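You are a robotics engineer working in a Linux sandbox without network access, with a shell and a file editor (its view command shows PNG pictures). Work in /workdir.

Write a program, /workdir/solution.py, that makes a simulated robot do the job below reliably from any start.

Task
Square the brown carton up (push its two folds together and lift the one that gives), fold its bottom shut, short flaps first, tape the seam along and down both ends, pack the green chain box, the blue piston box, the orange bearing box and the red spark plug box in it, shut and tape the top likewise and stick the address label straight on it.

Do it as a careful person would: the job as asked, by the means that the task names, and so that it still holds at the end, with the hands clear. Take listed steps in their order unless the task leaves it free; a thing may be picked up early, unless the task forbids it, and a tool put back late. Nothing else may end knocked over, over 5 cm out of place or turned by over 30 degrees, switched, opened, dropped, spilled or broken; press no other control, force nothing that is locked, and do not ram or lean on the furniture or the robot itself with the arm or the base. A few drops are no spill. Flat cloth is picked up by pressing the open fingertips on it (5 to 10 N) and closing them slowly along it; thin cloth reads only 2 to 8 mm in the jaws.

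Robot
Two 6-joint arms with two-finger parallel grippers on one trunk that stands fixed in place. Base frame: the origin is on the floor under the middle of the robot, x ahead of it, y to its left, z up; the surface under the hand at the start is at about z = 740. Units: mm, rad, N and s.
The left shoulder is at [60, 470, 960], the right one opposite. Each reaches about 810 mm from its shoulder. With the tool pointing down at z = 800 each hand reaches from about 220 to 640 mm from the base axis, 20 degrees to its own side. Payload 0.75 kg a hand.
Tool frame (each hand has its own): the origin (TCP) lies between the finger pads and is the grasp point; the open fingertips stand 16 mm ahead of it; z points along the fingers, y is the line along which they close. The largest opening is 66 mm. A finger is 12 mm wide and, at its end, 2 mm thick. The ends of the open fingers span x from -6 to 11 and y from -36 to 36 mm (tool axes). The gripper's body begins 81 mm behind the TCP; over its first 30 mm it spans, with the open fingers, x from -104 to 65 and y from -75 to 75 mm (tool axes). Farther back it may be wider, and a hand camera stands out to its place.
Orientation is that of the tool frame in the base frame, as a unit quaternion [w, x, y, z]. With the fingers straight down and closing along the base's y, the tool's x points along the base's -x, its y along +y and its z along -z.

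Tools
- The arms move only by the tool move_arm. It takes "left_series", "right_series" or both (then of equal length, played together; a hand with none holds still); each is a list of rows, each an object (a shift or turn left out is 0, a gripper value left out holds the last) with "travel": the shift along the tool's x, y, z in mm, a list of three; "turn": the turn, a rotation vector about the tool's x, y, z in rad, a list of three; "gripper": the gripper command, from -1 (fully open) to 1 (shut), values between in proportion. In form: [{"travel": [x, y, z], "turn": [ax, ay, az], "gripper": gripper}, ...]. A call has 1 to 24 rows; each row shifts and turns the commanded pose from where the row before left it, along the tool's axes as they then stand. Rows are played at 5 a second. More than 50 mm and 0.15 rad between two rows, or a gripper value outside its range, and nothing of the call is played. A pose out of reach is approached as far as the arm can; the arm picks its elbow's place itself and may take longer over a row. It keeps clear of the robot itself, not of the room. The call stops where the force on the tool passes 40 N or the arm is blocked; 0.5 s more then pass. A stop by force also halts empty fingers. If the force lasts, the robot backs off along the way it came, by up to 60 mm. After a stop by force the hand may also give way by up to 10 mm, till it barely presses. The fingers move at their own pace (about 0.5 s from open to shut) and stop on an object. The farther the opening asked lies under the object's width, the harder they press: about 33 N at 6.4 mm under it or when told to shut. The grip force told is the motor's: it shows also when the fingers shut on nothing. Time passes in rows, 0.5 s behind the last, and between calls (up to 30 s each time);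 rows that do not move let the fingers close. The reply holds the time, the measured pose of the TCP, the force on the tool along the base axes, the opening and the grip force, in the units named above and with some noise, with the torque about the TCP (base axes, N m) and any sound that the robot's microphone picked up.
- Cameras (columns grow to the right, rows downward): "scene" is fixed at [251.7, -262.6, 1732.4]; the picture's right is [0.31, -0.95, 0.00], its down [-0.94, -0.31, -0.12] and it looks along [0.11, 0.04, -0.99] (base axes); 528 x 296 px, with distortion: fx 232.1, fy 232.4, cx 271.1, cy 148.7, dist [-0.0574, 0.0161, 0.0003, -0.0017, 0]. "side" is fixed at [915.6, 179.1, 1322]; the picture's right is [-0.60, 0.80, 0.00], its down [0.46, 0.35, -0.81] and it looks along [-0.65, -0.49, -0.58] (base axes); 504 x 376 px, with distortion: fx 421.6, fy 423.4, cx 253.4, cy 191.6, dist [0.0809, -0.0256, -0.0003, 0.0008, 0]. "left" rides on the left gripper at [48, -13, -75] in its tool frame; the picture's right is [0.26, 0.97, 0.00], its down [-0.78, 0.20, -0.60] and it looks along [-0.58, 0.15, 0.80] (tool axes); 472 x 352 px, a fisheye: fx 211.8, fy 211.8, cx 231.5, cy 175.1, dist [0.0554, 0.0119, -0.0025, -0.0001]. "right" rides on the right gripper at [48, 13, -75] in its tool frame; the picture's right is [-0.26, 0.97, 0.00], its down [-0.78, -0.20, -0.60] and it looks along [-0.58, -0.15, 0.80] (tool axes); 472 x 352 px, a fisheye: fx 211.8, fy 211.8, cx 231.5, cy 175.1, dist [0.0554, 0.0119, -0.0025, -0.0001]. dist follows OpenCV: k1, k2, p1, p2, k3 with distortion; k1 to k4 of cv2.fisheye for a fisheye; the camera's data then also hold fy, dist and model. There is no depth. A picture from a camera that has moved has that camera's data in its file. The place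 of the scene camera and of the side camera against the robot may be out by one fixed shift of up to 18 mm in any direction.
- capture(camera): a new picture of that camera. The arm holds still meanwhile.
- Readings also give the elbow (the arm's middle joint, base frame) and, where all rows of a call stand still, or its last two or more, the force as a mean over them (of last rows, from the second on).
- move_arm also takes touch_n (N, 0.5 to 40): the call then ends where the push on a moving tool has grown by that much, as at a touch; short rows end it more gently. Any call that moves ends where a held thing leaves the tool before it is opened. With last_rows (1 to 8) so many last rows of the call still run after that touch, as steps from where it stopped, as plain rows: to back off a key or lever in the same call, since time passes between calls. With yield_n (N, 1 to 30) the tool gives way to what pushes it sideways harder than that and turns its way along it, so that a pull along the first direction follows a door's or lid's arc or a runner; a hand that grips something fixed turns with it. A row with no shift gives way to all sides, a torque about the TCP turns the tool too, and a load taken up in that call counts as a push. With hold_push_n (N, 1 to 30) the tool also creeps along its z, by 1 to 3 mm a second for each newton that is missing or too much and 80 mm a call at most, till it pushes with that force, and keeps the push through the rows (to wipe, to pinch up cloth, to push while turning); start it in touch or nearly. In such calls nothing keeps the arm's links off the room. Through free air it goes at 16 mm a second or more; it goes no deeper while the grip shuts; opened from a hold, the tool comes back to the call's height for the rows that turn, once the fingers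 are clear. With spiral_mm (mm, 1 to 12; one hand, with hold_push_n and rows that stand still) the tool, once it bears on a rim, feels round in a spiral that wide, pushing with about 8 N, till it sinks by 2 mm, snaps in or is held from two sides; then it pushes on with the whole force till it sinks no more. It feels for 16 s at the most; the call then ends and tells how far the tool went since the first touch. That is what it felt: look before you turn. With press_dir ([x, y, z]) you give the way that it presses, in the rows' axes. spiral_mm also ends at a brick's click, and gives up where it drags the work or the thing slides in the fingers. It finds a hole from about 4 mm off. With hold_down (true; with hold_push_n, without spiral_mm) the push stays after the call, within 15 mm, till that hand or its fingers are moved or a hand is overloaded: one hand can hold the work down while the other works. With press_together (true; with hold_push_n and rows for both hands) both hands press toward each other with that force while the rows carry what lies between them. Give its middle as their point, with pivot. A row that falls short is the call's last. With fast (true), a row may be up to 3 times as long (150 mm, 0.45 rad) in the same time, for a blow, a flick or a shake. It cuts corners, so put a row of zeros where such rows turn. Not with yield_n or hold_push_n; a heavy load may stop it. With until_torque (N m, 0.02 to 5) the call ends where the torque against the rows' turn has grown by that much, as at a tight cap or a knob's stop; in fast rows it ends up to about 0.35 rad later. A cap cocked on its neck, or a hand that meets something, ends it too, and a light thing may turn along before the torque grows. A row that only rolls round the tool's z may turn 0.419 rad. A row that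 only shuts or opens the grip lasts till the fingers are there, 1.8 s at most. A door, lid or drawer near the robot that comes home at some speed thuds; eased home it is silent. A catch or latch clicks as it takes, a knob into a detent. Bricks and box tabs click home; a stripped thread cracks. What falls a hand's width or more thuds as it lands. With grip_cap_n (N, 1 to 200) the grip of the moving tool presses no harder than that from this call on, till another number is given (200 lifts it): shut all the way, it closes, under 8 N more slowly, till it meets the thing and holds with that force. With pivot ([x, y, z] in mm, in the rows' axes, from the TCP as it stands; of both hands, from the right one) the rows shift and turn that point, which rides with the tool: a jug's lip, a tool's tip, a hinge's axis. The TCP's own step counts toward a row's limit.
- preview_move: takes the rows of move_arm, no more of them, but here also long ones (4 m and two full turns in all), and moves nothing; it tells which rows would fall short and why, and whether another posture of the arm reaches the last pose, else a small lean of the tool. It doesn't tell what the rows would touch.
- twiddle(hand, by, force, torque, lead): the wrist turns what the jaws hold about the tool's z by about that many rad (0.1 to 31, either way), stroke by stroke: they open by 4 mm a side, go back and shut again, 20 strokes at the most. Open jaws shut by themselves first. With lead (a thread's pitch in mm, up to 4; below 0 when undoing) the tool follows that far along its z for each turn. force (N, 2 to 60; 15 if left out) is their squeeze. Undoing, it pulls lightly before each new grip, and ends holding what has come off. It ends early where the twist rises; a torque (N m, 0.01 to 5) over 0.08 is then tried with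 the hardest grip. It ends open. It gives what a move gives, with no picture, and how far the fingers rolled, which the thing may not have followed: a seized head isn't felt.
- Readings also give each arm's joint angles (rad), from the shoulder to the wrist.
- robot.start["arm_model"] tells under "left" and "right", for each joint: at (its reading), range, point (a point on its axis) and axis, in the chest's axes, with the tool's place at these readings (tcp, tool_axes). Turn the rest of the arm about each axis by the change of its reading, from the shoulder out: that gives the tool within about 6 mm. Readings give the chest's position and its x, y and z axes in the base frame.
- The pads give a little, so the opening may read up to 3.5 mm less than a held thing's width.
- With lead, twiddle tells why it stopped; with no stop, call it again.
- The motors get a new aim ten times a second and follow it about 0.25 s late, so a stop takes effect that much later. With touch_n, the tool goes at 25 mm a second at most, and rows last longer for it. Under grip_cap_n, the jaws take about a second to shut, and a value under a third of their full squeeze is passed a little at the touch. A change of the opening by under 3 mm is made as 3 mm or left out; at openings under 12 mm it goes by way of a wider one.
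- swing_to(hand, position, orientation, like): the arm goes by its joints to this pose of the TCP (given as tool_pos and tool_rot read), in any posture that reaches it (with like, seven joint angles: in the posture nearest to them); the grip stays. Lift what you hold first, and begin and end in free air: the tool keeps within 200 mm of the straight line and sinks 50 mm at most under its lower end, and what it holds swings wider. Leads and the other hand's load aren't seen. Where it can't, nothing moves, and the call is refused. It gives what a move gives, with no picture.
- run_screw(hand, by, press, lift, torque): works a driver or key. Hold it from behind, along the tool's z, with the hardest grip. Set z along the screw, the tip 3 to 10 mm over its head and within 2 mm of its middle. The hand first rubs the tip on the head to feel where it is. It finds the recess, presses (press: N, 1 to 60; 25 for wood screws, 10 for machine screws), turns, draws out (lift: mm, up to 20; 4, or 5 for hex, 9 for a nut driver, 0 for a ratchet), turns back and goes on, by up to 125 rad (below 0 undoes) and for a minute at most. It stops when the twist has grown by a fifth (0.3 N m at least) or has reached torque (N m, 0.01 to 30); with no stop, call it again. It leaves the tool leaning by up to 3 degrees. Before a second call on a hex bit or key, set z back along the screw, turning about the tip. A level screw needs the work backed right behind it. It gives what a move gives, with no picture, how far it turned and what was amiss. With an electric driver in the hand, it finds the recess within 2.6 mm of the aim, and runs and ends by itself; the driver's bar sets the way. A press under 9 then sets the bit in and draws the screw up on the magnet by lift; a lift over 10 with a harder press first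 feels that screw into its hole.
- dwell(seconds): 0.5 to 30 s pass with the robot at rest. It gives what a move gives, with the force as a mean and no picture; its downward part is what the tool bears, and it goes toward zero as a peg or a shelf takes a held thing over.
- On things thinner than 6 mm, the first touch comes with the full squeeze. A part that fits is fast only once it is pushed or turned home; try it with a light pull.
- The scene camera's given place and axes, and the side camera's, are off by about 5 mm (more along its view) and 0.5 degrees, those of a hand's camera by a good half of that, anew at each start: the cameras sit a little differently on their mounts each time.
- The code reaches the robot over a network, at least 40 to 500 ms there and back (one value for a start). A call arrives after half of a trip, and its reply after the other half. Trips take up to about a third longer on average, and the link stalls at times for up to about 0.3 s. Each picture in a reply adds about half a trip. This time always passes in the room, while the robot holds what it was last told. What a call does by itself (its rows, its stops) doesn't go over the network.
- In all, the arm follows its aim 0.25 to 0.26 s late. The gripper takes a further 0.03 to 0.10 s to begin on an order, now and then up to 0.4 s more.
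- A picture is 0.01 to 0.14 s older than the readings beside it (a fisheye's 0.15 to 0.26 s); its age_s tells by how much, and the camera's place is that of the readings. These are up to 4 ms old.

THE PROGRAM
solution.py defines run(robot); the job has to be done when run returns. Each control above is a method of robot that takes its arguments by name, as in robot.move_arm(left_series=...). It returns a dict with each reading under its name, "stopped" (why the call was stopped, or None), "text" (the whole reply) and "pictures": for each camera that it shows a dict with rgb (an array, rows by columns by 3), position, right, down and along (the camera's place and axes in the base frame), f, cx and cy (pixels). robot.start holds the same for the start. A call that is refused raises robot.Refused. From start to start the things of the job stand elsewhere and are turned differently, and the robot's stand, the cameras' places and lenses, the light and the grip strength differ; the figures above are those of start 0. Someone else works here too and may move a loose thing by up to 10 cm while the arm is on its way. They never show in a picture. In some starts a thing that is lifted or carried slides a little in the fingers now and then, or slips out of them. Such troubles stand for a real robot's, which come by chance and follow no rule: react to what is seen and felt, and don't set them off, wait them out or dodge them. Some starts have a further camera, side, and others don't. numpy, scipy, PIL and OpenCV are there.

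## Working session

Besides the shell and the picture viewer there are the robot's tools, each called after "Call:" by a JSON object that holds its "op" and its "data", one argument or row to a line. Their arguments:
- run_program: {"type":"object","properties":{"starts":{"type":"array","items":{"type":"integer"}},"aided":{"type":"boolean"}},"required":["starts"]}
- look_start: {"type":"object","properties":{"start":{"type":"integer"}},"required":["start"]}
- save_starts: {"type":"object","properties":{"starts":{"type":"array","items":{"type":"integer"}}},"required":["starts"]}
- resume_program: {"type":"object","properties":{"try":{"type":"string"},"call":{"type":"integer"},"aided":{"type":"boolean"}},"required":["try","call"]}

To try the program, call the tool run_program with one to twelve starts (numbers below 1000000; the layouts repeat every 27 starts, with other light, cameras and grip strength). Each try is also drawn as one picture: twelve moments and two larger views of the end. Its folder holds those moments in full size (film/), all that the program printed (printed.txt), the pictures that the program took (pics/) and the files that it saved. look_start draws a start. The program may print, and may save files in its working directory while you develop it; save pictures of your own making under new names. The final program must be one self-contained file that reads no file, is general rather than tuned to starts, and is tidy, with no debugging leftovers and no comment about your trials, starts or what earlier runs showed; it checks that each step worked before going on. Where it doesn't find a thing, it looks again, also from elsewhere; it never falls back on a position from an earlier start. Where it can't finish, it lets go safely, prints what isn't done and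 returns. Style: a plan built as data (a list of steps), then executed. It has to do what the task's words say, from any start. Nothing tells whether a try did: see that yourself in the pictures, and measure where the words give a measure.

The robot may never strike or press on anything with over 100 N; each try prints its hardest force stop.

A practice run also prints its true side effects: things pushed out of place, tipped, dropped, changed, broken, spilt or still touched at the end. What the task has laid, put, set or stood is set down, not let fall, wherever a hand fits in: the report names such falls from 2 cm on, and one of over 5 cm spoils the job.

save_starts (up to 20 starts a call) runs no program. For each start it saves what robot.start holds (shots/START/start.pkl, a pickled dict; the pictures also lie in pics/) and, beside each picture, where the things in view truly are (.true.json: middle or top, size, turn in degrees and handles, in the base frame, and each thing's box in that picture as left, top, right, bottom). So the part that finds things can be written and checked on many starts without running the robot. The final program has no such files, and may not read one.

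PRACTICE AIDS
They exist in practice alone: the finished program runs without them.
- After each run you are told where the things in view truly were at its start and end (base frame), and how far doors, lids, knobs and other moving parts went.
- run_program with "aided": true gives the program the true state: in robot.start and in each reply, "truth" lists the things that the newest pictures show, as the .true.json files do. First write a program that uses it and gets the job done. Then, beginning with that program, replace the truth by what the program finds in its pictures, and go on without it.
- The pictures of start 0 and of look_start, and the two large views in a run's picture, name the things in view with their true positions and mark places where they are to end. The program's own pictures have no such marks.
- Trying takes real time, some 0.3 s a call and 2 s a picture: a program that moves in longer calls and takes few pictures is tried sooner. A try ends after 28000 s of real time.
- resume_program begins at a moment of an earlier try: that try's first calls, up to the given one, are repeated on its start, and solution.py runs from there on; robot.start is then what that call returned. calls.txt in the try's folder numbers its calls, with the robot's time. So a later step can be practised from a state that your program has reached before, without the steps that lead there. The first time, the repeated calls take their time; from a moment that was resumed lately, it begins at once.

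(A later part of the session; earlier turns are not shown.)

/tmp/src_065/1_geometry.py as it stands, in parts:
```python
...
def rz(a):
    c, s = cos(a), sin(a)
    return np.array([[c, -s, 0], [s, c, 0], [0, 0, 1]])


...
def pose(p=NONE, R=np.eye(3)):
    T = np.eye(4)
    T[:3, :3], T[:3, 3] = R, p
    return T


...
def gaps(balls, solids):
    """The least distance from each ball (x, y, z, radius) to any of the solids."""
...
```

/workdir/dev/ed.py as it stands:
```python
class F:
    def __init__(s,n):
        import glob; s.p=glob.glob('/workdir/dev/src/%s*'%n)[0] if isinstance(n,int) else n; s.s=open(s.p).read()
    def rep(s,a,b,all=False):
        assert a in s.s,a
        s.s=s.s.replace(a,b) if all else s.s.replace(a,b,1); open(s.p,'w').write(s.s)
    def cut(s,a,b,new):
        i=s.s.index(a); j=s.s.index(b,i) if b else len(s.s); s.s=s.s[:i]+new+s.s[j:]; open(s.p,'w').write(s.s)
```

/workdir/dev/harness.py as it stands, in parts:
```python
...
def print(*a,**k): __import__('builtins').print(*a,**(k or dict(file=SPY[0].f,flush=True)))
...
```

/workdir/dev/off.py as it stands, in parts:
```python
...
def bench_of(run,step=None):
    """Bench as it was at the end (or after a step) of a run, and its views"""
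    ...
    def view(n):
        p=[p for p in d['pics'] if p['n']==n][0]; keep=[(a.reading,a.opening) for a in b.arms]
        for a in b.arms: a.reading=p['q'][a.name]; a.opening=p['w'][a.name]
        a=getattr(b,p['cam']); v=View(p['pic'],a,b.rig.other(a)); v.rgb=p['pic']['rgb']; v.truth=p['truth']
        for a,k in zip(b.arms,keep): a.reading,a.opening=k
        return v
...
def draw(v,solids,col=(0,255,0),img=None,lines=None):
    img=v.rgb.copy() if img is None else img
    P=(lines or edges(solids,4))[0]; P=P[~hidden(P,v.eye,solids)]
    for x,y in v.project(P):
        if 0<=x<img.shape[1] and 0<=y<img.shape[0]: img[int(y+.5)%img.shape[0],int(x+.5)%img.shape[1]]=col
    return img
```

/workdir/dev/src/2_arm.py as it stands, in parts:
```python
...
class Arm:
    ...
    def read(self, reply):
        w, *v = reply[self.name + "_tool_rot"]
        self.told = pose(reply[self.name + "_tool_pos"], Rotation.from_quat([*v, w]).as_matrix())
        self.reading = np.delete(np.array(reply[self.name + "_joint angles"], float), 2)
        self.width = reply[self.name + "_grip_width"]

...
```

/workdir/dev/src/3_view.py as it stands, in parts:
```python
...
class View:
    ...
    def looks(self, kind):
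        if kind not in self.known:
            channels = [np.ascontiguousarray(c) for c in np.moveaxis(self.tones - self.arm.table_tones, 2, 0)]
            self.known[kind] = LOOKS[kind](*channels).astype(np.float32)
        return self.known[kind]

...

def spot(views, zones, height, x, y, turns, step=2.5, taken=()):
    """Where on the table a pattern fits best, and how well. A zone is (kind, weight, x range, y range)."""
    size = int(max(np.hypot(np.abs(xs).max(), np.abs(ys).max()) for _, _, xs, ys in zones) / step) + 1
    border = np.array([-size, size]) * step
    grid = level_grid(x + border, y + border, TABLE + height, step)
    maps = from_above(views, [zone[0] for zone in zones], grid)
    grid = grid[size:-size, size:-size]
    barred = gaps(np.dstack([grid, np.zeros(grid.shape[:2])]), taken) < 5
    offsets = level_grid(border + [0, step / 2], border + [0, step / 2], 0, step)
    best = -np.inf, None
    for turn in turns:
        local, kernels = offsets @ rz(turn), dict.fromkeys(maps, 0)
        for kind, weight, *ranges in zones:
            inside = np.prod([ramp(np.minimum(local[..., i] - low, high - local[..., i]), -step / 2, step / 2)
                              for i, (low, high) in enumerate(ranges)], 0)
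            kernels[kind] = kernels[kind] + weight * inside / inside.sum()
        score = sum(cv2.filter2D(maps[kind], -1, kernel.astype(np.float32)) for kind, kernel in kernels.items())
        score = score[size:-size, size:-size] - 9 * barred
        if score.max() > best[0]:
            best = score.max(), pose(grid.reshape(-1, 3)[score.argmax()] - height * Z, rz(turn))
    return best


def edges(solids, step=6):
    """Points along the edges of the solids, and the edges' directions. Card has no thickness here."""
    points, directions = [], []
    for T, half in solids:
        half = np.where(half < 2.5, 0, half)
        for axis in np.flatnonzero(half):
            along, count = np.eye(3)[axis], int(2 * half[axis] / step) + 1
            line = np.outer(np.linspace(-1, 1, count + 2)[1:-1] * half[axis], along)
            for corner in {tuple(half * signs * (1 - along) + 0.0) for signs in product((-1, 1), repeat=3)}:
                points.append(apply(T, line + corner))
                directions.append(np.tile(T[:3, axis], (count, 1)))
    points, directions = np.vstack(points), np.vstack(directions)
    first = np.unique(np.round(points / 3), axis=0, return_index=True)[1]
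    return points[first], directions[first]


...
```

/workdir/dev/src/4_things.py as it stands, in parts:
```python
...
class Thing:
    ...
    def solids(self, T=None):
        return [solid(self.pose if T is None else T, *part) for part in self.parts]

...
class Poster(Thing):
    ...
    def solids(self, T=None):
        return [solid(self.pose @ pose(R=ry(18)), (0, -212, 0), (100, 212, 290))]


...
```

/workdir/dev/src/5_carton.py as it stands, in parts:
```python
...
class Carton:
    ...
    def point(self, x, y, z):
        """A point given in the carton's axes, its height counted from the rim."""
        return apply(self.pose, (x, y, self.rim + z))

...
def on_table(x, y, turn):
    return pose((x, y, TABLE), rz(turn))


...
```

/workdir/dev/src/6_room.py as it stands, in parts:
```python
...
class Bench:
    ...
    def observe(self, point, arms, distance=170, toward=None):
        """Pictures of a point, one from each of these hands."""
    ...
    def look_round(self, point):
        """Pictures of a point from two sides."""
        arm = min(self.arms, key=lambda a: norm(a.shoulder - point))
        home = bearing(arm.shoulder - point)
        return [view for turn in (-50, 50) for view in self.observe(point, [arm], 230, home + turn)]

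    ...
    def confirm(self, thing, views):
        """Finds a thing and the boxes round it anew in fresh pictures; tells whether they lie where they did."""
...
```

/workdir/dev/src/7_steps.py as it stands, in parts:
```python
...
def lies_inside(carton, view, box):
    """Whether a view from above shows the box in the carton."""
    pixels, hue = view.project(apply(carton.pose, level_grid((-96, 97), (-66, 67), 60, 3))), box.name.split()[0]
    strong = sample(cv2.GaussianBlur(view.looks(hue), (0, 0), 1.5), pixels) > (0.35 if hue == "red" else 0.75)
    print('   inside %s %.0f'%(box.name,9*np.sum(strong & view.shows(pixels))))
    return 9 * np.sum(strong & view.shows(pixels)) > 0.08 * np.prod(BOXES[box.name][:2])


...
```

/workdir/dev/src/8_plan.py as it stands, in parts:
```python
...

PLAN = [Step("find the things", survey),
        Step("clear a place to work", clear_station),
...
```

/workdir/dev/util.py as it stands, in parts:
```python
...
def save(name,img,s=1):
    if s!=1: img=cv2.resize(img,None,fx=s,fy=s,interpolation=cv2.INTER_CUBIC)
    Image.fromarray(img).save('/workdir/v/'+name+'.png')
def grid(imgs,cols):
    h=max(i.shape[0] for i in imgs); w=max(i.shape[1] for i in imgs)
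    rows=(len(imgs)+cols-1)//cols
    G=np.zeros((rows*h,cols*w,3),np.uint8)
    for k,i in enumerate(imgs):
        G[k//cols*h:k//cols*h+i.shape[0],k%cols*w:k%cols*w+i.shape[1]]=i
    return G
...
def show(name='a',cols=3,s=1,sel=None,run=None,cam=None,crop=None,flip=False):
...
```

```bash
cd /workdir && cat > /tmp/a2.py <<'EOF'
from off import *
from PIL import Image
b=bench_of('086_start130')
ns=[p['n'] for p in b.d['pics'] if 348<p['n']<356]; print(ns)
ims=[]
for n in ns[:2]:
    v=b.view(n)
    blue=b.boxes['blue piston box']
    img=draw(v,blue.solids(),(255,0,255)); img=draw(v,blue.solids(on_table(267,-2,156)),(0,255,0),img)
    ims.append(np.hstack([img,np.dstack([(v.looks('blue')*255).astype(np.uint8)]*3)]))
Image.fromarray(np.vstack(ims)).save('/tmp/o.png')
EOF
dev/py /tmp/a2.py; sed -n '24,126p' dev/src/3_view.py
```

```text
[351, 353]
def level_grid(x, y, z, step):
    """The points of a level plane, x along the rows and y along the columns."""
    xs, ys = np.arange(*x, step), np.arange(*y, step)
    return np.stack(np.broadcast_arrays(xs[:, None], ys[None, :], float(z)), -1)


# What a pixel looks like, from the logs of its red and blue shares and its brightness against the table's.
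LOOKS = {
    "foreign": lambda r, b, v: ramp(np.hypot(r, b), 0.05, 0.25),
    "green": lambda r, b, v: ramp(r, -0.24, -0.4) * ramp(b, 0.33, 0.24),
    "blue": lambda r, b, v: ramp(r, -0.26, -0.4) * ramp(b, 0.34, 0.46),
    "orange": lambda r, b, v: ramp(b, -0.04, -0.2),
    "red": lambda r, b, v: ramp(r, 0.1, 0.6) * ramp(b, -0.05, 0.08),
    "white": lambda r, b, v: ramp(np.hypot(r + 0.21, b - 0.3), 0.2, 0.1) * ramp(v, -0.2, 0.4),
    "grey": lambda r, b, v: ramp(np.hypot(r + 0.23, b - 0.35), 0.22, 0.12) * ramp(v, 0.15, -0.15),
    "ink": lambda r, b, v: ramp(cv2.morphologyEx(v, cv2.MORPH_BLACKHAT, disc(5)), 0.08, 0.5)
    * ramp(cv2.dilate(np.hypot(r, b), disc(4)), 0.3, 0.18),
    "crack": lambda r, b, v: ramp(cv2.morphologyEx(v, cv2.MORPH_BLACKHAT, disc(4)), 0, 0.5),
    "shade": lambda r, b, v: 3 * np.dstack([r, b, v]),
}


FAINT = 0.1  # the step, per pixel, of an edge that counts half


class View:
    """A picture from a hand's fisheye camera. Its pose follows the arm's calibration."""

    def __init__(self, picture, arm, other):
        self.arm, self.reading = arm, arm.reading
        self.focal = np.array([picture["f"], picture["fy"]])
        self.centre = np.array([picture["cx"], picture["cy"]])
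        self.lens = np.array(picture["dist"])
        logs = np.log(cv2.GaussianBlur(np.asarray(picture["rgb"], np.float32), (0, 0), 0.7) + 8)
        self.tones = np.dstack([logs[..., 0] - logs[..., 1], logs[..., 2] - logs[..., 1], logs.mean(2)])
        self.hiding = np.vstack([other.balls(other.reading + other.zero), moved(arm.at, arm.load.balls)])
        self.known = {}
        self.update()

    def update(self):
        """Works out the camera's pose, and which pixels show the room rather than the robot."""
        self.pose = self.arm.forward(self.reading + self.arm.zero) @ self.arm.mount
        self.eye = self.pose[:3, 3]
        free = np.pad(~self.arm.blind[3:-3, 3:-3], 3).astype(np.uint8)
        for ball in self.hiding:
            radius = (ball[3] + 6) / norm(ball[:3] - self.eye) * self.focal[0]
            cv2.circle(free, tuple(int(c) for c in self.project(ball[:3]).clip(-999, 999)), int(radius), 0, -1)
        self.free = free * np.uint8(255)

    def looks(self, kind):
            channels = [np.ascontiguousarray(c) for c in np.moveaxis(self.tones - self.arm.table_tones, 2, 0)]
            self.known[kind] = LOOKS[kind](*channels).astype(np.float32)
        return self.known[kind]

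    def ridges(self, kind, blur):
        """How much more edge there is at each pixel than round it: the xx, xy and yy parts of that tensor."""
        if (kind, blur) not in self.known:
            image, free = self.looks(kind), np.dstack([self.free == 255] * 3).astype(np.float32)
            x, y = (np.atleast_3d(cv2.Sobel(image, -1, *order)) / 8 for order in ((1, 0), (0, 1)))
            tensor = np.dstack([(x * x).sum(2), 2 * (x * y).sum(2), (y * y).sum(2)])
            tensor *= free / (tensor[..., :1] + tensor[..., 2:] + FAINT ** 2)
            near, wide = (cv2.GaussianBlur(tensor, (0, 0), s) / (cv2.GaussianBlur(free, (0, 0), s) + 1e-3)
                          for s in (blur, 3 * blur + 1))
            self.known[kind, blur] = (near - wide) * free
        return self.known[kind, blur]

    def shows(self, pixels):
        return sample(self.free, pixels) == 255

    def project(self, points):
        Q = (points - self.eye) @ self.pose[:3, :3]
        r = np.hypot(Q[..., 0], Q[..., 1]) + 1e-9
        angle = np.minimum(np.arctan2(r, Q[..., 2]), 1.9)
        return Q[..., :2] * (angle * self.stretch(angle) / r)[..., None] * self.focal + self.centre

    def stretch(self, angle):
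        k, a = self.lens, angle * angle
        return 1 + a * (k[0] + a * (k[1] + a * (k[2] + a * k[3])))

    def rays(self, pixels):
        """The directions of pixels, in the camera's frame."""
        m = (pixels - self.centre) / self.focal
        angle = r = norm(m) + 1e-9
        for _ in range(12):
            angle = r / self.stretch(angle)
        return np.concatenate([m * (np.sin(angle) / r)[..., None], np.cos(angle)[..., None]], -1)


def learn_camera(arm, views):
    """Learns which pixels the open hand covers, and the table's colour as this camera gives it."""
    views = [view for view in views if view.arm is arm]
    dark = [(view.tones[..., 2] < 4.55) & (norm(view.tones[..., :2]) < 0.25) for view in views]
    hand = cv2.morphologyEx(np.all(dark, 0).astype(np.uint8), cv2.MORPH_CLOSE, disc(4))
    arm.blind = cv2.dilate(cv2.morphologyEx(hand, cv2.MORPH_OPEN, disc(1)), disc(3)) > 0
    tones = []
    for view in views:
        view.update()
        pixels = view.project(level_grid((370, 560), (-600, 300), TABLE, 8))
        tones.append(sample(view.tones, pixels)[view.shows(pixels)])
    arm.table_tones = np.median(np.vstack(tones), 0)
```

View /tmp/o.png

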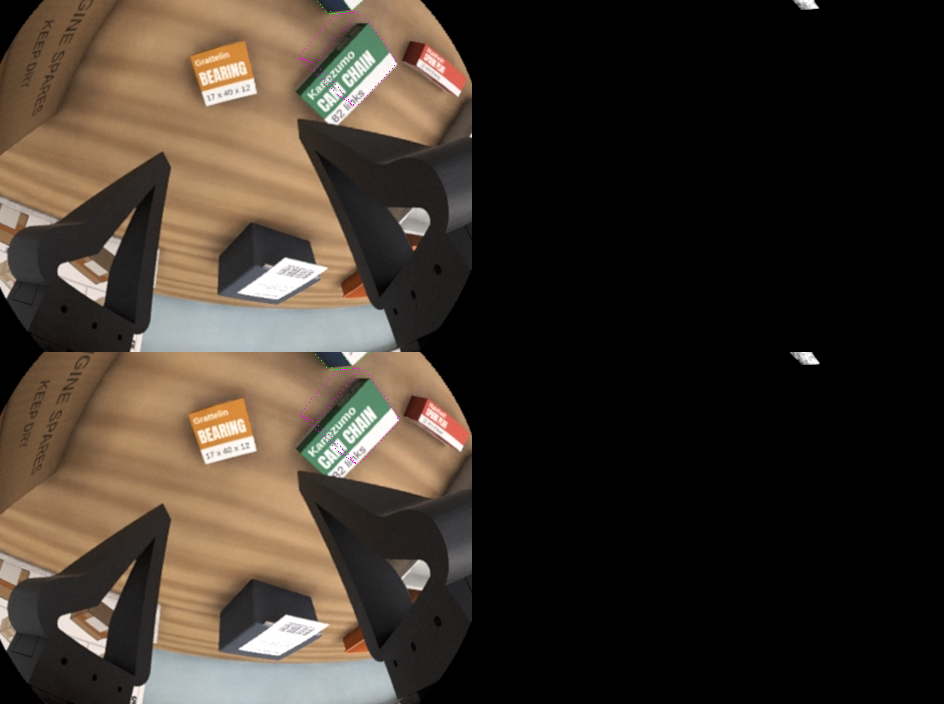

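```bash
cd /workdir && sed -n '104,144p' dev/src/4_things.py; grep -n "spot(" dev/src/*.py; cat > /tmp/e2.py <<'EOF'
import sys
sys.path.insert(0,'/workdir/dev')
from ed import F
F(3).rep('''    """Where on the table a pattern fits best, and how well. A zone is (kind, weight, x range, y range)."""
''','''    """Where a pattern fits best, and how well. A zone is (kind, weight, x range, y range); the first kind must show."""
''')
F(3).rep('''    barred = gaps(np.dstack([grid, np.zeros(grid.shape[:2])]), taken) < 5
''','''    barred = gaps(np.dstack([grid - max(0, height - 16) * Z, np.zeros(grid.shape[:2])]), taken) < 5
''')
F(3).rep('''        score = sum(cv2.filter2D(maps[kind], -1, kernel.astype(np.float32)) for kind, kernel in kernels.items())
        score = score[size:-size, size:-size] - 9 * barred
''','''        fits = [cv2.filter2D(maps[kind], -1, kernel.astype(np.float32))[size:-size, size:-size]
                for kind, kernel in kernels.items()]
        score = sum(fits) - 9 * (barred | (fits[0] < 0.1))
''')
EOF
python /tmp/e2.py; cat > /tmp/a3.py <<'EOF'
from off import *
import off,inspect
src=''.join(open('/workdir/dev/src/3_view.py').read()); a=src.index('def spot('); b_=src.index('def edges(')
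exec(src[a:b_].replace('def spot','def spot2').replace(' | (fits[0] < 0.1)','').replace('best = score.max(), pose(grid.reshape(-1, 3)[score.argmax()] - height * Z, rz(turn))','best = score.max(), fits[0].ravel()[score.argmax()]'))
import collections
R=collections.defaultdict(list)
for run in sys.argv[1:]:
    b=bench_of(run)
    for p in b.d['pics']:
        if p['cam'] not in ('left','right'): continue
        v=None
        for name,box in b.boxes.items():
            t=p['truth'].get(name) if isinstance(p['truth'],dict) else None
            if t is None: continue
            if v is None: v=b.view(p['n'])
            m=t.get('middle') or t.get('top')
            s,f=spot2([v],box.zones,box.height,(m[0]-10,m[0]+10),(m[1]-10,m[1]+10),box.turns)
            if s>0.6: R[name].append(f)
for k,v in R.items(): print(k,len(v),np.round(np.percentile(v,[0,1,5,20,50]),2).tolist())
EOF
dev/py /tmp/a3.py 086_start130 086_start112 086_start115 086_start118 086_start125 086_start128 2>&1 | tail
```

```text
def flat_carton():
    """x runs from the fold that stays down to the one that gives; the bottom flaps are on the -y side."""
    zones = [("ink", 0.5, (37, 43), (52, 118)), ("ink", 0.5, (37, 43), (-118, -52)),
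             ("ink", 0.15, (-95, 235), (47, 53)), ("ink", 0.15, (-95, 235), (-53, -47)),
             ("ink", 1, (62, 218), (-18, 0)), ("ink", -1, (-90, 28), (-40, 40)),
             ("ink", -0.5, (52, 230), (60, 112)), ("ink", -0.5, (52, 230), (-112, -60)),
             ("foreign", -0.5, (-95, 235), (-115, 115))]
    parts = [((-100, -120, 0), (240, 120, 11))]
    return Thing("flat carton", parts, zones, 11, np.arange(-180, 180, 3), 0.25, "shade")


class Poster(Thing):
    """The leaflet that leans back behind the work place; its frame is at its foot."""

    def solids(self, T=None):
        return [solid(self.pose @ pose(R=ry(18)), (0, -212, 0), (100, 212, 290))]


def poster():
    zones = [("white", 1, (0, 25), (-205, 205)), ("white", -1, (-25, 0), (-205, 205)),
             ("white", -0.3, (0, 20), (220, 260)), ("white", -0.3, (0, 20), (-260, -220))]
    return Poster("leaflet", [], zones, 4, np.arange(-24, 25, 3), 0.25, haunt=((520, 800), (-350, 100)))


def table_edge(views):
    grid = level_grid((150, 460), (-560, 240), TABLE, 3)
    foreign = np.median(from_above(views, ["foreign"], grid)["foreign"], 1)
    return grid[np.argmax(np.cumsum(foreign - 0.5)), 0, 0]


def table_spots(views, edge):
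    """Places where a box may be put down, if nothing of the job lies there; trays stand to the left."""
    grid = level_grid((max(edge + 40, 230), 620), (-340, 360), TABLE, 5)
    foreign = cv2.blur(from_above(views, ["foreign"], grid)["foreign"], (23, 23))
    return grid[::4, ::4][((grid[..., 1] < 190) | (foreign < 0.12))[::4, ::4]]


BOXES = {"green chain box": (90, 50, 22), "blue piston box": (54, 54, 42),
         "orange bearing box": (46, 46, 20), "red spark plug box": (85, 24, 24)}


dev/src/3_view.py:139:def spot(views, zones, height, x, y, turns, step=2.5, taken=()):
dev/src/4_things.py:31:        score, T = spot(views, self.zones, self.height, *area, self.turns, taken=taken)
Traceback (most recent call last):
  File "/tmp/a3.py", line 17, in <module>
    s,f=spot2([v],box.zones,box.height,(m[0]-10,m[0]+10),(m[1]-10,m[1]+10),box.turns)
                                        ~^^^
TypeError: 'NoneType' object is not subscriptable
```

```bash
cd /workdir && cat > /tmp/a4.py <<'EOF'
from off import *
b=bench_of('086_start130')
p=[p for p in b.d['pics'] if p['n']==351][0]
print(p['truth'])
EOF
dev/py /tmp/a4.py | cut -c1-900
```

```text
{'brown carton': {'name': 'brown carton', 'centre': [320.0, -322.0, 792.0], 'size': [200.0, 101.0, 4.0], 'yaw': 150.0, 'tilt': 90, 'foot_top_z': [742.0, 843.0]}, 'green chain box': {'name': 'green chain box', 'centre': [348.0, 48.0, 751.0], 'size': [90.0, 50.0, 22.0], 'yaw': 160.0, 'tilt': 0, 'foot_top_z': [740.0, 762.0]}, 'brown carton inside': {'name': 'brown carton inside', 'top': [355.0, -260.0, 748.0], 'size': [188.0, 128.0], 'yaw': 150.0}, 'blue piston box': {'name': 'blue piston box', 'centre': [267.0, -2.0, 761.0], 'size': [54.0, 54.0, 42.0], 'yaw': 156.0, 'tilt': 0, 'foot_top_z': [740.0, 782.0]}, 'orange bearing box': {'name':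 'orange bearing box', 'centre': [386.0, -59.0, 750.0], 'size': [46.0, 46.0, 20.0], 'yaw': 122.0, 'tilt': 0, 'foot_top_z': [740.0, 760.0]}, 'red spark plug box': {'name': 'red spark plug box', 'centre': [289.0, 148.0, 752.0], 'size': [85.0, 24.0, 24.0], 'ya
```

```bash
cd /workdir && sed -i "s/m=t.get('middle') or t.get('top')/m=t['centre']/" /tmp/a3.py && time dev/py /tmp/a3.py 086_start130 086_start112 086_start115 086_start118 086_start125 086_start128 2>&1 | tail
cat > /tmp/a5.py <<'EOF'
from off import *
src=''.join(open('/workdir/dev/src/3_view.py').read()); a=src.index('def spot('); b_=src.index('def edges(')
exec(src[a:b_].replace('def spot','def spot2').replace(' | (fits[0] < 0.1)','').replace('best = score.max(), pose(grid.reshape(-1, 3)[score.argmax()] - height * Z, rz(turn))','best = score.max(), fits[0].ravel()[score.argmax()]'))
for run in sys.argv[1:]:
    b=bench_of(run,'find the things')
    V=[b.view(p['n']) for p in b.d['pics'][:12] if p['cam'] in ('left','right')]
    out=[]
    for t in (b.flat,b.leaflet,b.gun,b.label):
        m=t.place
        out.append(np.round(spot2(V,t.zones,t.height,(m[0]-10,m[0]+10),(m[1]-10,m[1]+10),t.turns),2).tolist())
    print(run,out)
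EOF
dev/py /tmp/a5.py 086_start130 086_start112 086_start115 086_start118 086_start125 086_start128 086_start104 086_start132
```

```text
green chain box 260 [0.26, 0.29, 0.32, 0.44, 0.7]
blue piston box 183 [0.19, 0.21, 0.32, 0.44, 0.67]
red spark plug box 162 [0.11, 0.15, 0.2, 0.29, 0.42]
orange bearing box 193 [0.22, 0.23, 0.31, 0.45, 0.56]
086_start130 [[0.94, 0.94], [0.64, 0.64], [2.34, 1.77], [1.86, 0.95]]
086_start112 [[0.71, 0.72], [0.55, 0.55], [2.32, 1.77], [1.82, 0.96]]
086_start115 [[0.68, 0.68], [0.71, 0.71], [2.41, 1.86], [1.84, 0.97]]
086_start118 [[0.72, 0.72], [0.65, 0.65], [2.4, 1.82], [1.86, 0.96]]
086_start125 [[0.71, 0.71], [0.68, 0.68], [2.29, 1.81], [1.86, 0.97]]
086_start128 [[0.92, 0.92], [0.33, 0.33], [2.24, 1.67], [1.84, 0.95]]
086_start104 [[0.62, 0.62], [0.7, 0.7], [2.4, 1.85], [1.87, 0.95]]
086_start132 [[0.61, 0.62], [0.77, 0.77], [2.44, 1.89], [1.91, 0.96]]
real	2m36.430s
user	2m35.365s
sys	0m1.013s
```

```bash
cd /workdir && cat > /tmp/e3.py <<'EOF'
import sys
sys.path.insert(0,'/workdir/dev')
from ed import F
F(7).rep('''    if bench.retry and lies_inside(bench.carton, bench.observe(bench.carton.point(0, 0, 0), [arm], 170)[0], box):
        bench.loose.remove(box)
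        return
''','''    if bench.retry:
        if lies_inside(bench.carton, bench.observe(bench.carton.point(0, 0, 0), [arm], 170)[0], box):
            bench.loose.remove(box)
            return
        bench.confirm(box, bench.look_round(box.place))
''')
EOF
python /tmp/e3.py; sed -n '/^== square/,/^== bend/p' runs/086_start132/log.txt | cut -c1-220 | tail -62
```

```text
#57 139s L [305 -62 972] e[ 2  0 -1] w65.9 f6 R [ 280 -221  968] e[0 0 1] w65.9 f8
   locate [ 490. -128.] y-87 shear 39 flaps [0 0 0 0] k0.194 1.7s err [ 9. -2.] -1.3 sh2 fl[0 0 0 0]
   T#60 pic22 BB:0 BT:0 BW:142 FB:0 LB:0 LT:0 LW:37 RB:0 RW:37 | carton [357, -78, 742] y-86.0 t0 | inside [312, -81, 813] y-86.0 tNone
   -> resume at 61
== stand it on its top flaps (6 min)
#62 148s L [ 366  154 1009] e[1 2 0] w65.9 f10 R [ 262 -219  893] e[-1  0  0] w65.9 f5
#63 153s L [ 319  331 1025] e[-1  0  1] w65.9 f8 R [ 256 -198  882] e[-1 -1  0] w65.9 f5
#64 155s R [ 256 -197  835] e[0 0 0] w65.8 f7 right hand out of reach, approached as far as the arm can: row 5 (row 5: the arm would meet the robot's body; short by 3.0 mm and 0.0 rad)
!! TROUBLE Trouble('a move ended early (out of reach)') ['stand_up:bench.move({arm: hook + rise}, step=13)', '_traced:_move(self,ways,*a,**k); spy=SPY[0]', 'move:self.play(paths, grips, settle)', 'play:self.send({arm: tr
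   T#65 pic23 BB:0 BT:0 BW:142 FB:0 LB:0 LW:37 RB:0 RT:0 RW:37 | carton [357, -78, 742] y-86.0 t0 | inside [312, -81, 813] y-86.0 tNone
Could not stand it on its top flaps: a move ended early (out of reach).
#67 156s L [ 318  332 1027] e[-1  0  1] w65.9 f8 R [ 257 -196  835] e[0 1 0] w65.8 f5
#68 157s L [ 318  332 1027] e[-1  0  1] w65.9 f8 R [ 256 -196  834] e[0 1 0] w65.8 f3
#69 158s R [ 257 -197  924] e[0 0 0] w65.9 f7
#70 163s L [ 319  330 1023] e[-1  0 -1] w65.9 f2 R [ 320 -329 1024] e[0 1 0] w65.9 f6
#71 164s R [ 319 -330 1024] e[-1  0  0] w65.9 f6
   anchor right [1.091, 0.012] -> [0.768, 0.004]
#72 167s L [268 -50 961] e[0 0 1] w65.9 f12 R [ 248 -207  962] e[ 1 -1  2] w65.9 f8
   locate [ 488. -125.] y-87 shear 39 flaps [0 0 0 0] k0.195 0.8s err [7. 2.] -0.6 sh2 fl[0 0 0 0]
== stand it on its top flaps (6 min)
#75 172s L [ 319  329 1026] e[-1 -1  2] w65.9 f9 R [ 255 -197  882] e[ 0 -1 -1] w65.9 f3
#76 174s R [ 255 -196  835] e[0 0 0] w65.9 f7 right hand out of reach, approached as far as the arm can: row 5 (row 5: the arm would meet the robot's body; short by 5.0 mm and 0.0 rad)
!! TROUBLE Trouble('a move ended early (out of reach)') ['stand_up:bench.move({arm: hook + rise}, step=13)', '_traced:_move(self,ways,*a,**k); spy=SPY[0]', 'move:self.play(paths, grips, settle)', 'play:self.send({arm: tr
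   T#77 pic27 BB:0 BT:0 BW:142 FB:0 FT:0 LB:0 LW:37 RB:0 RT:0 | carton [357, -78, 742] y-86.0 t0 | inside [312, -81, 813] y-86.0 tNone
Could not stand it on its top flaps: a move ended early (out of reach).
#79 175s L [ 317  330 1026] e[-2  1  0] w65.9 f6 R [ 255 -196  835] e[0 0 0] w65.8 f3
#80 176s L [ 317  330 1026] e[-2  1  0] w65.9 f4 R [ 255 -195  836] e[0 1 0] w65.9 f3
#81 178s R [ 256 -197  926] e[ 1 -1  0] w65.9 f6
#82 182s L [ 320  332 1023] e[ 0  2 -1] w65.9 f4 R [ 320 -329 1024] e[0 0 0] w65.9 f4
#83 183s R [ 320 -329 1025] e[0 1 1] w65.9 f4
   anchor right [0.701, 0.008] -> [1.097, 0.009]
#84 187s L [265 -49 963] e[0 0 3] w65.9 f8 R [ 246 -206  961] e[ 1 -1  1] w65.9 f7
   locate [ 488. -125.] y-86 shear 39 flaps [0 0 0 0] k0.190 0.5s err [7. 2.] -0.4 sh2 fl[0 0 0 0]
== stand it on its top flaps (7 min)
#87 192s L [ 318  330 1025] e[-2  0  1] w65.9 f8 R [ 257 -198  881] e[ 0 -1 -2] w65.9 f4
#88 194s R [ 255 -196  835] e[0 0 0] w65.6 f7 right hand out of reach, approached as far as the arm can: row 5 (row 5: the arm would meet the robot's body; short by 3.0 mm and 0.0 rad)
!! TROUBLE Trouble('a move ended early (out of reach)') ['stand_up:bench.move({arm: hook + rise}, step=13)', '_traced:_move(self,ways,*a,**k); spy=SPY[0]', 'move:self.play(paths, grips, settle)', 'play:self.send({arm: tr
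   T#89 pic31 BB:0 BT:0 BW:142 FB:0 FT:0 LB:0 LW:37 RB:0 RT:0 | carton [357, -78, 742] y-86.0 t0 | inside [312, -81, 813] y-86.0 tNone
Could not stand it on its top flaps: a move ended early (out of reach).
#91 195s L [ 316  330 1026] e[-1  0  1] w65.9 f9 R [ 255 -196  835] e[0 0 0] w65.6 f1
#92 196s L [ 316  330 1027] e[-1  0  2] w65.9 f8 R [ 255 -196  835] e[0 0 0] w65.6 f2
#93 198s R [ 256 -198  923] e[ 1 -2 -2] w65.9 f6
#94 202s L [ 319  330 1024] e[-1  1  0] w65.9 f5 R [ 320 -330 1023] e[ 0 -1 -1] w65.9 f6
#95 202s R [ 320 -330 1024] e[0 0 0] w65.9 f6
   anchor right [0.854, 0.005] -> [0.508, 0.005]
#96 206s L [265 -49 962] e[0 0 2] w65.9 f10 R [ 246 -206  961] e[1 0 1] w65.9 f7
   locate [ 488. -124.] y-86 shear 39 flaps [0 0 0 0] k0.197 0.6s err [7. 3.] -0.4 sh2 fl[0 0 0 0]
== stand it on its top flaps (7 min)
#99 211s L [ 319  330 1025] e[-1  0  1] w65.9 f8 R [ 256 -197  881] e[ 0 -1 -2] w65.9 f4
#100 215s R [ 326 -193  891] e[-1 -1  1] w65.9 f7
#101 216s R [ 328 -193  894] e[ 1 -1  4] w3.2 f2
#102 218s R [ 351 -191  990] e[-1 -1  0] w2.2 f7
#103 222s R [ 418 -263  970] e[2 0 9] w2.2 f15
#104 224s R [ 426 -263  968] e[10  0 26] w2.4 f30
#105 225s R [ 415 -264  974] e[ 0 -2 10] w2.2 f12
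#106 226s R [ 416 -264  974] e[ 0 -2 10] w40.3 f10
#107 227s R [ 416 -264 1036] e[ 1 -2  1] w40.3 f6
#108 231s L [ 302  -90 1061] e[1 1 2] w65.9 f13 R [ 304 -280 1087] e[0 0 5] w65.9 f8
   locate [ 375. -206.] y-90 shear 42 flaps [ 2 -3  0  2] k0.198 1.4s err [10.  2.] -1.3 sh4 fl[ 1 -2  0  2]
   T#111 pic37 BB:0 BW:141 FB:0 FT:1 LB:0 LT:-1 LW:38 RB:-1 RW:38 | carton [320, -152, 861] y-89.0 t90 | inside [391, -151, 906] y-89.0 tNone
   -> resume at 112
== bend it past square (8 min)
```

```bash
cd /workdir && sed -n '/^== take the address/,$p' runs/086_start128/log.txt | cut -c1-220 | head -60; sed -n '/^def laying/,/^def withdraw/p' dev/src/7_steps.py
```

```text
== take the address label (31 min)
#473 1119s L [ 356  -16 1015] e[-1 -1  0] w66.0 f13 R [ 359 -140 1026] e[-1 -3 -2] w66.0 f11
   locate [424. -92.] y145 shear 92 flaps [90 90 90 90] k0.179 0.7s err [3. 1.] 1.0 sh-0 fl[ 0  0  0 -1]
#476 1123s L [574 103 912] e[-1 -2  2] w66.0 f17
   find address label True 1.89 [656.  88.] 27 err [2. 1.] 0.4
#478 1129s L [543  66 853] e[ 1  1 -1] w66.0 f4
   find address label True 1.60 [658.  88.] 27 err [4. 1.] -0.5
#480 1132s L [576  36 812] e[ 1 -2  0] w24.1 f15
#481 1134s L [620  60 809] e[ 1 -1  0] w24.1 f14
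#482 1136s L [623  58 822] e[ 4 -3 13] w1.8 f12
#483 1141s L [539  18 936] e[ 0 -2 -8] w0.1 f7
#484 1143s L [539  18 950] e[-1 -2 -8] w0.1 f6
   feeder 0.03
   T#486 pic130 BT:90 BW:92 FT:90 LT:91 LW:87 RT:90 RW:87 | carton [381, -153, 792] y144.0 t90 | address [563, 46, 925] y-68.0 t42
   -> resume at 487
== stick the address label on (32 min)
#488 1151s L [362 -30 931] e[ 2  1 -1] w0.1 f4
#489 1157s L [ 317 -110  963] e[1 0 0] w0.1 f3
#490 1162s L [387 -74 921] e[0 0 1] w0.1 f4
   glance 0.104 (np.float64(8.605053920715577), np.float64(0.031415926535967253))
#492 1164s L [387 -74 920] e[0 0 0] w0.1 f3
#493 1167s L [388 -77 853] e[ 1 -3  7] w0.1 f12
#494 1170s R [ 450 -113  895] e[-3 -2 -1] w45.0 f16
#495 1173s R [ 452 -113  850] e[ 0 -1  4] p[ 0  0 -8] w44.7 f16
#496 1175s L [388 -78 855] e[ 2 -4  8] w11.8 f2
#497 1177s L [360 -52 852] e[ 6 -1  0] w11.8 f11
!! TROUBLE Trouble('the left arm cannot follow its way') ['stick_label:bench.slide({left: 40 * carton.along + 80 * Z}, st', 'slide:self.move({arm: shift(arm.goal, offset) for arm, o', '_traced:_move(self,ways,*a,**k); sp
   T#498 pic132 BT:90 BW:92 FT:90 LT:91 LW:87 RT:90 RW:87 | carton [381, -153, 792] y144.0 t90 | address [427, -96, 845] y-127.0 t0
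Could not stick the address label on: the left arm cannot follow its way.
#500 1180s L [362 -54 853] e[ 2 -1  1] w12.2 f10 R [ 451 -113  847] e[0 0 1] w45.1 f5
#501 1182s L [362 -57 862] e[ 2 -4  9] w31.3 f4 R [ 450 -116  846] e[-1 -3  0] w65.0 f3
#502 1184s L [359 -53 940] e[-1  0 -3] w32.1 f7
#503 1186s R [ 451 -116  933] e[ 0 -3 -3] w65.0 f5
#504 1191s L [ 290   11 1073] e[ 0 -2 -2] w66.0 f5 R [ 319 -331 1024] e[-1 -1  0] w65.0 f8
#505 1196s L [ 319  328 1026] e[-1 -2  2] w66.0 f5 R [ 319 -332 1024] e[-1 -2  0] w65.0 f6
#506 1200s L [ 358  -15 1015] e[1 1 1] w66.0 f14 R [ 342 -156 1010] e[-1 -3 -5] w65.0 f4
   locate [424. -92.] y145 shear 92 flaps [90 90 90 90] k0.163 1.2s err [3. 1.] 0.7 sh-0 fl[ 0  0  0 -1]
== take the address label (33 min)
#509 1204s L [ 357  -15 1015] e[1 0 0] w66.0 f9 R [ 343 -154 1011] e[ 0  0 -3] w65.0 f2
   locate [425. -91.] y145 shear 92 flaps [90 90 90 90] k0.161 0.7s err [4. 2.] 0.7 sh-0 fl[ 0  0  0 -1]
#512 1208s L [576 101 911] e[ 0 -2  1] w66.0 f13
   find address label True 1.04 [650.  98.] 22 err [223.  193.5] 59.4
#514 1214s L [535  85 849] e[ 1  1 -5] w66.0 f13
   find address label True 0.94 [614.  62.] 10 err [187.5 158. ] 46.6
#516 1217s L [564  52 812] e[ 0 -2  0] w24.3 f13
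#517 1219s L [610  72 810] e[-1 -2  1] w24.3 f14
#518 1221s L [611  72 811] e[ 0 -2  2] w0.0 f14
#519 1226s L [529  39 937] e[ 1 -1 -7] w0.0 f6
#520 1228s L [529  38 953] e[ 1 -2 -6] w0.0 f6
   feeder 0.05
   T#522 pic141 BT:90 BW:92 FT:90 LT:91 RT:90 RW:87 | carton [381, -153, 792] y144.0 t90 | address [427, -96, 845] y-127.0 t0
   -> resume at 523
== stick the address label on (33 min)
#524 1236s L [356 -47 897] e[ 2  0 -2] w0.0 f8
#525 1242s L [ 338 -109  947] e[ 2 -2  0] w0.0 f3
#526 1246s L [388 -73 918] e[ 1  0 -2] w0.0 f4
   glance 0.117 (np.float64(6.264982043070834), np.float64(0.0157079632692078))
#528 1248s L [389 -73 918] e[ 1  0 -2] w0.0 f2
#529 1251s L [389 -74 848] e[ 1 -1  2] w0.0 f10
#530 1254s R [ 453 -113  897] e[ 0 -1  1] w45.0 f17
def laying(carton, grasp, x, z):
    """The left tool's pose with the label lying along the carton's top, its held end at x and raised by z."""
    return pose(carton.point(x, 0, z), carton.pose[:3, :3] @ rz(180) @ ry(-10) @ grasp[:3, :3])


def on_feeder(view, label):
    """Whether a view shows the label still lying on its feeder."""
    pixels = view.project(apply(label.pose, level_grid((-25, 55), (-30, 31), label.height, 4)))
    print('   feeder %.2f'%sample(view.looks("white"), pixels).mean())
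    return sample(view.looks("white"), pixels).mean() > 0.35


def take_label(bench):
    """Pinches the label's overhanging end with the left hand, and draws it off its feeder."""
    arm, label = bench.left, bench.label
    if arm in bench.held:
        return
    bench.locate(bench.carton)

    def room(grasp):
        T = label.pose @ grasp
        return min(ease(arm, [back(T, 90), T], bench.solids(label), 24),
                   ease(arm, [laying(bench.carton, grasp, 54, z) for z in (80, 12)], bench.solids(bench.carton), 0))
    require(any(bench.confirm(label, bench.observe(apply(label.pose, (-20, 0, 75)), [arm], 130)) for _ in range(4)),
            "the label does not stay in its place")
    grasps = [pose((-57, 0, 77), rz(swing) @ axes(X * cos(30) - Z * sin(30), y=sense * Z))
              for swing in (0, -15, 15, -30) for sense in (1, -1)]
    label.grasp = best(grasps, room, what="take the label")
    T, inward = label.pose @ label.grasp, label.pose[:3, 0]
    bench.travel({arm: back(T, 90)}, OPEN)
    require(replace(label).find([bench.rig.look(arm)], 25), "the label is no longer where it was")
    bench.move({arm: shift(T, 3 * Z - 50 * inward)}, {arm: 24}, step=15)
    bench.move({arm: T}, step=10)
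    bench.grip({arm: 0})
    bench.held[arm] = label
    bench.move({arm: [shift(T, rise * Z - out * inward) for rise, out in ((15, 30), (75, 90), (150, 90))]}, step=8)
    if on_feeder(bench.rig.look(arm), label):
        release(bench, arm, OPEN)
        raise Trouble("the hand did not get the label")


def stick_label(bench):
    """Lays the label on the carton with the left hand, where the right one presses it on."""
    left, right = bench.arms
    grasp = bench.label.grasp

    def dab(x, z, force=0):
        along = bench.carton.along
        return Aim(tip(bench.carton.point(x, 0, z), leaning(-along, 15), x=along), -force * Z)
    bench.travel({left: laying(bench.carton, grasp, 54, 86)})
    bench.check_carton(left)
    carton = bench.carton
    bench.travel({left: laying(carton, grasp, 54, 86)})
    bench.move({left: laying(carton, grasp, 54, 12)}, step=8)
    bench.travel({right: dab(-35, 56)}, 45)
    bench.move({right: [dab(-35, 6), dab(-35, 6, 8)]}, step=10, settle=3)
    release(bench, left, 12)
    bench.move({left: laying(carton, grasp, 94, 18)}, step=6, settle=0)
    bench.slide({left: 40 * carton.along + 80 * Z}, step=20, settle=0)
    bench.rest(left)
    for x in (-50, -15, 10, 30, 48):
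        bench.move({right: [shift(right.goal, 14 * Z), dab(x, 20), dab(x, 6, 8)]}, step=10, settle=2)
    bench.slide({right: 60 * Z}, step=20, settle=0)


def inspect_label(bench):
    views, label = bench.locate(bench.carton), stuck_label(ON_BOTTOM + 6)
    label.pose = bench.carton.pose
    require(label.find(views, 50), "the label is not to be seen on the carton")
    x, y, _ = apply(inverse(bench.carton.pose), label.place)
    turn = wrap(label.turn - bearing(bench.carton.along), 180)
    print("The label lies %.0f mm along and %.0f mm across from the middle, turned by %.0f degrees." % (x, y, turn))
    require(abs(x) < 44 and abs(y) < 34 and abs(turn) < 8, "the label does not lie straight on the top")


def clear_hands(bench):
    bench.rest(*bench.arms)


# ---------------------------------------------------------------- steps: recovering

def withdraw(bench):
```

```bash
cd /workdir && grep -B14 "TROUBLE.*out of reach" runs/086_start134/log.txt | cut -c1-250 | tail -18; echo; grep -B16 "TROUBLE.*come to lie" runs/086_start118/log.txt | cut -c1-200 | tail -22; echo;  sed -n '/^== bring the flat/,/^== square/p' runs/086_start112/log.txt | grep -v "^#.* p\[\|T#" | cut -c1-150 | head -50; grep -h "would meet\|out of reach" runs/0[78]*/log.txt | grep '^#' | cut -c1-260 | head -20
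```

```text
#352 764s R [ 377 -267  942] e[ 0  1 -1] w53.4 f12
   glance 0.222 (np.float64(1.5711565072215758), np.float64(0.01047197551200732))
#354 766s R [ 377 -268  942] e[ 0  0 -1] w53.4 f8
#355 770s R [ 379 -268  769] e[2 0 0] w53.4 f4
#356 772s R [ 379 -268  769] e[2 0 0] w64.3 f3
#357 774s R [ 378 -268  928] e[ 1  1 -1] w64.3 f6
   inside blue piston box 909
   T#359 pic100 BT:-40 BW:92 FB:90 FT:-37 LB:89 LT:-1 LW:87 RT:-1 RW:87 | carton [326, -322, 792] y150.0 t90 | inside [362, -260, 748] y150.0 tNone | blue [383, -270, 768] y150.0 t7
   -> resume at 360
== pack the green chain box (22 min)
#361 781s L [253  91 849] e[0 0 3] w65.9 f8
   find green chain box True 1.54 [248. 129.] 101 err [-5.  2.] -0.2
#363 783s L [250 115 791] e[-1  1  2] w65.9 f3
#364 785s L [246 129 750] e[0 0 0] w65.9 f4 left hand out of reach, approached as far as the arm can: row 5 (row 5: the arm would meet the robot's body; short by 4.0 mm and 0.0 rad)
!! TROUBLE Trouble('a move ended early (out of reach)') ['pack:relay(bench, box, bench.station[:3, 3] + 60 * Y, l', 'relay:pick(bench, taker, box, lambda: plan([option for o', 'pick:bench.move({arm: T}, step=9)', '_traced:_move(self,ways,*a,**k); spy

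#318 675s L [ 320  330 1022] e[ 1  0 -1] w66.0 f10 R [401 -56 753] e[ 0  0 -1] w0.0 f5
#319 676s L [ 320  331 1021] e[ 0  0 -1] w66.0 f10 R [400 -56 753] e[-1  0 -1] w20.1 f3
#320 678s L [ 319  330 1110] e[ 0  0 -3] w66.0 f9
#321 680s R [400 -57 839] e[-1 -1 -5] w20.1 f6
#322 684s L [ 320  332 1023] e[ 0  2 -1] w66.0 f8 R [ 319 -331 1024] e[-1 -1  0] w66.0 f8
#323 688s L [ 292 -145  992] e[-1  1  1] w66.0 f16 R [ 267 -324 1012] e[-2 -2  1] w66.0 f6
   locate [ 356. -261.] y150 shear 92 flaps [-44  -2 -40  -1] k0.242 1.1s err [6. 0.] -0.2 sh-0 fl[-3 -2 -1  0]
== pack the blue piston box (20 min)
#326 691s R [ 281 -313  965] e[-1  0 -1] w66.0 f3
   inside blue piston box 0
#328 695s L [ 320  329 1023] e[ 0 -1 -1] w66.0 f10 R [402 -59 863] e[-1 -2  2] w66.0 f15
   find green chain box True 0.72 [425.  38.] 19 err [4. 4.] -0.4
   find blue piston box False 0.20  
#330 698s R [289 -75 920] e[ 1 -1 -3] w66.0 f12
#332 703s R [ 400 -149  936] e[-2 -1  1] w66.0 f4
   find blue piston box True 1.06 [ 373. -106.] 32 err [4.8 1.7] -1.1
!! TROUBLE Trouble('the blue piston box has come to lie out of reach') ['pack:pick(bench, arm, box, hold)', 'pick:grasp = approach(bench, arm, box, hold, 105)', 'approach:grasp = hold()', 'hold:requir

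== bring the flat carton within reach (3 min)
#25 63s L [390 -20 901] e[ 0  2 -2] w66.0 f5 R [ 373 -180  902] e[1 1 0] w66.0 f10
   find flat carton True 0.83 [ 345. -109.] 4 err [-2.5 -2.2] 2.6
#28 72s L [ 321  331 1024] e[0 1 0] w66.0 f8 R [ 447 -102  784] e[2 0 1] w66.0 f13
#33 84s R [ 422 -221  795] e[ 0 -1 -3] w66.0 f6
#34 88s L [ 354 -104  900] e[ 1 -1  4] w66.0 f18 R [ 346 -256  897] e[0 0 1] w66.0 f9
   find flat carton True 0.88 [ 328. -145.] -30 err [ 2.8 -0.2] 1.7
#37 95s L [ 320  329 1025] e[ 0 -1  1] w66.0 f8 R [ 416 -197  782] e[ 2 -2 -1] w66.0 f11
#41 105s R [ 386 -206  796] e[ 1 -2 -2] w66.0 f6
#42 109s L [331 -98 896] e[0 3 0] w66.0 f15 R [ 326 -256  897] e[0 1 1] w66.0 f9
   find flat carton True 0.68 [ 310. -119.] -46 err [-0.1 -0.2] 0.4
#45 116s L [ 318  329 1025] e[-2 -1  1] w66.0 f10 R [ 382 -192  783] e[ 3 -1  0] w66.0 f8
#49 124s R [ 387 -245  798] e[ 2 -1  0] w66.0 f7
#50 128s L [ 325 -124  897] e[2 1 1] w66.0 f19 R [ 313 -280  897] e[0 1 1] w66.0 f7
   find flat carton True 0.60 [ 327. -142.] -59 err [ 0.2 -0.7] 0.9
#53 135s L [ 319  329 1025] e[-1 -1  1] w66.0 f8 R [ 380 -228  783] e[ 2 -1  0] w66.0 f8
#57 143s R [ 420 -238  798] e[2 0 0] w66.0 f7
#58 146s L [ 349 -120  897] e[3 1 0] w66.0 f21 R [ 339 -273  898] e[2 0 1] w66.0 f8
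   find flat carton True 0.66 [ 385. -133.] -75 err [-0.1  0.4] 0.4
#61 154s L [ 318  329 1025] e[-2 -1  1] w66.0 f9 R [ 412 -229  784] e[1 0 1] w66.0 f10
#65 160s R [ 402 -227  797] e[ 0 -2 -1] w66.0 f5
!! TROUBLE Trouble('the carton did not come to lie within reach') []
Could not bring the flat carton within reach: the carton did not come to lie within reach.
#68 162s L [ 317  330 1025] e[0 0 1] w66.0 f9 R [ 403 -228  798] e[0 0 1] w66.0 f6
#69 163s L [ 317  331 1025] e[-1  1  1] w66.0 f9 R [ 403 -227  798] e[1 0 1] w66.0 f6
#70 165s R [ 402 -228  888] e[-1 -1  0] w66.0 f6
#71 169s L [ 320  331 1023] e[ 0  1 -1] w66.0 f6 R [ 320 -331 1025] e[ 0 -1  1] w66.0 f9
== clear a place to work (6 min)
   -> resume at 73
== bring the flat carton within reach (6 min)
#74 174s L [ 351 -122  896] e[2 2 0] w66.0 f19 R [ 326 -269  896] e[ 2 -2  3] w66.0 f7
   find flat carton True 0.58 [ 386. -130.] -77 err [3.6 2.4] -0.8
   -> resume at 78
== square the carton up (6 min)
== bring the flat carton within reach (7 min)
#105 239s L [ 345 -116  897] e[1 1 1] w66.0 f18 R [ 322 -264  896] e[ 2 -2  3] w66.0 f6
   find flat carton True 0.65 [ 381. -143.] -76 err [3.9 2.7] -1.1
   -> resume at 109
== square the carton up (7 min)
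== bring the flat carton within reach (8 min)
#124 272s L [ 342 -131  898] e[ 1 -1  2] w66.0 f22 R [ 317 -276  894] e[ 2 -2  1] w66.0 f6
   find flat carton True 0.66 [ 376. -162.] -73 err [3.3 1.7] -0.2
#127 280s L [ 319  328 1026] e[-1 -2  2] w66.0 f8 R [ 406 -259  783] e[ 0 -1  0] w66.0 f9
#131 286s R [ 397 -255  795] e[-1 -2 -3] w66.0 f7
#132 290s L [ 356 -141  894] e[1 0 1] w66.0 f23 R [ 328 -304  896] e[ 0 -2  0] w66.0 f7
   find flat carton True 0.69 [ 370. -163.] -72 err [-0.1 -2.4] 0.9
#135 297s L [ 318  329 1025] e[-2 -1  1] w66.0 f9 R [ 402 -260  784] e[ 1 -1  1] w66.0 f8
#139 304s R [ 394 -257  796] e[ 0 -2 -2] w66.0 f6
#140 308s L [ 352 -140  894] e[3 1 1] w66.0 f23 R [ 323 -304  898] e[0 0 1] w66.0 f8
   find flat carton True 0.63 [ 373. -160.] -76 err [-0.1 -1.7] 1.1
#80 226s R [ 421 -260  963] e[0 0 0] w40.3 f2 right hand out of reach, approached as far as the arm can: row 1 (row 1: the arm can't take that pose from this posture; short by 0.0 mm and 0.07 rad)
#134 337s L [347 -91 908] e[0 0 0] w0.0 f6 R [ 439 -136  899] e[0 0 0] w0.0 f14 left hand out of reach, approached as far as the arm can: row 14 (row 14: the arm is stretched; short by 6.0 mm and 0.017 rad)
#64 155s R [ 256 -197  835] e[0 0 0] w65.8 f7 right hand out of reach, approached as far as the arm can: row 5 (row 5: the arm would meet the robot's body; short by 3.0 mm and 0.0 rad)
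#76 174s R [ 255 -196  835] e[0 0 0] w65.9 f7 right hand out of reach, approached as far as the arm can: row 5 (row 5: the arm would meet the robot's body; short by 5.0 mm and 0.0 rad)
#88 194s R [ 255 -196  835] e[0 0 0] w65.6 f7 right hand out of reach, approached as far as the arm can: row 5 (row 5: the arm would meet the robot's body; short by 3.0 mm and 0.0 rad)
#364 785s L [246 129 750] e[0 0 0] w65.9 f4 left hand out of reach, approached as far as the arm can: row 5 (row 5: the arm would meet the robot's body; short by 4.0 mm and 0.0 rad)
```

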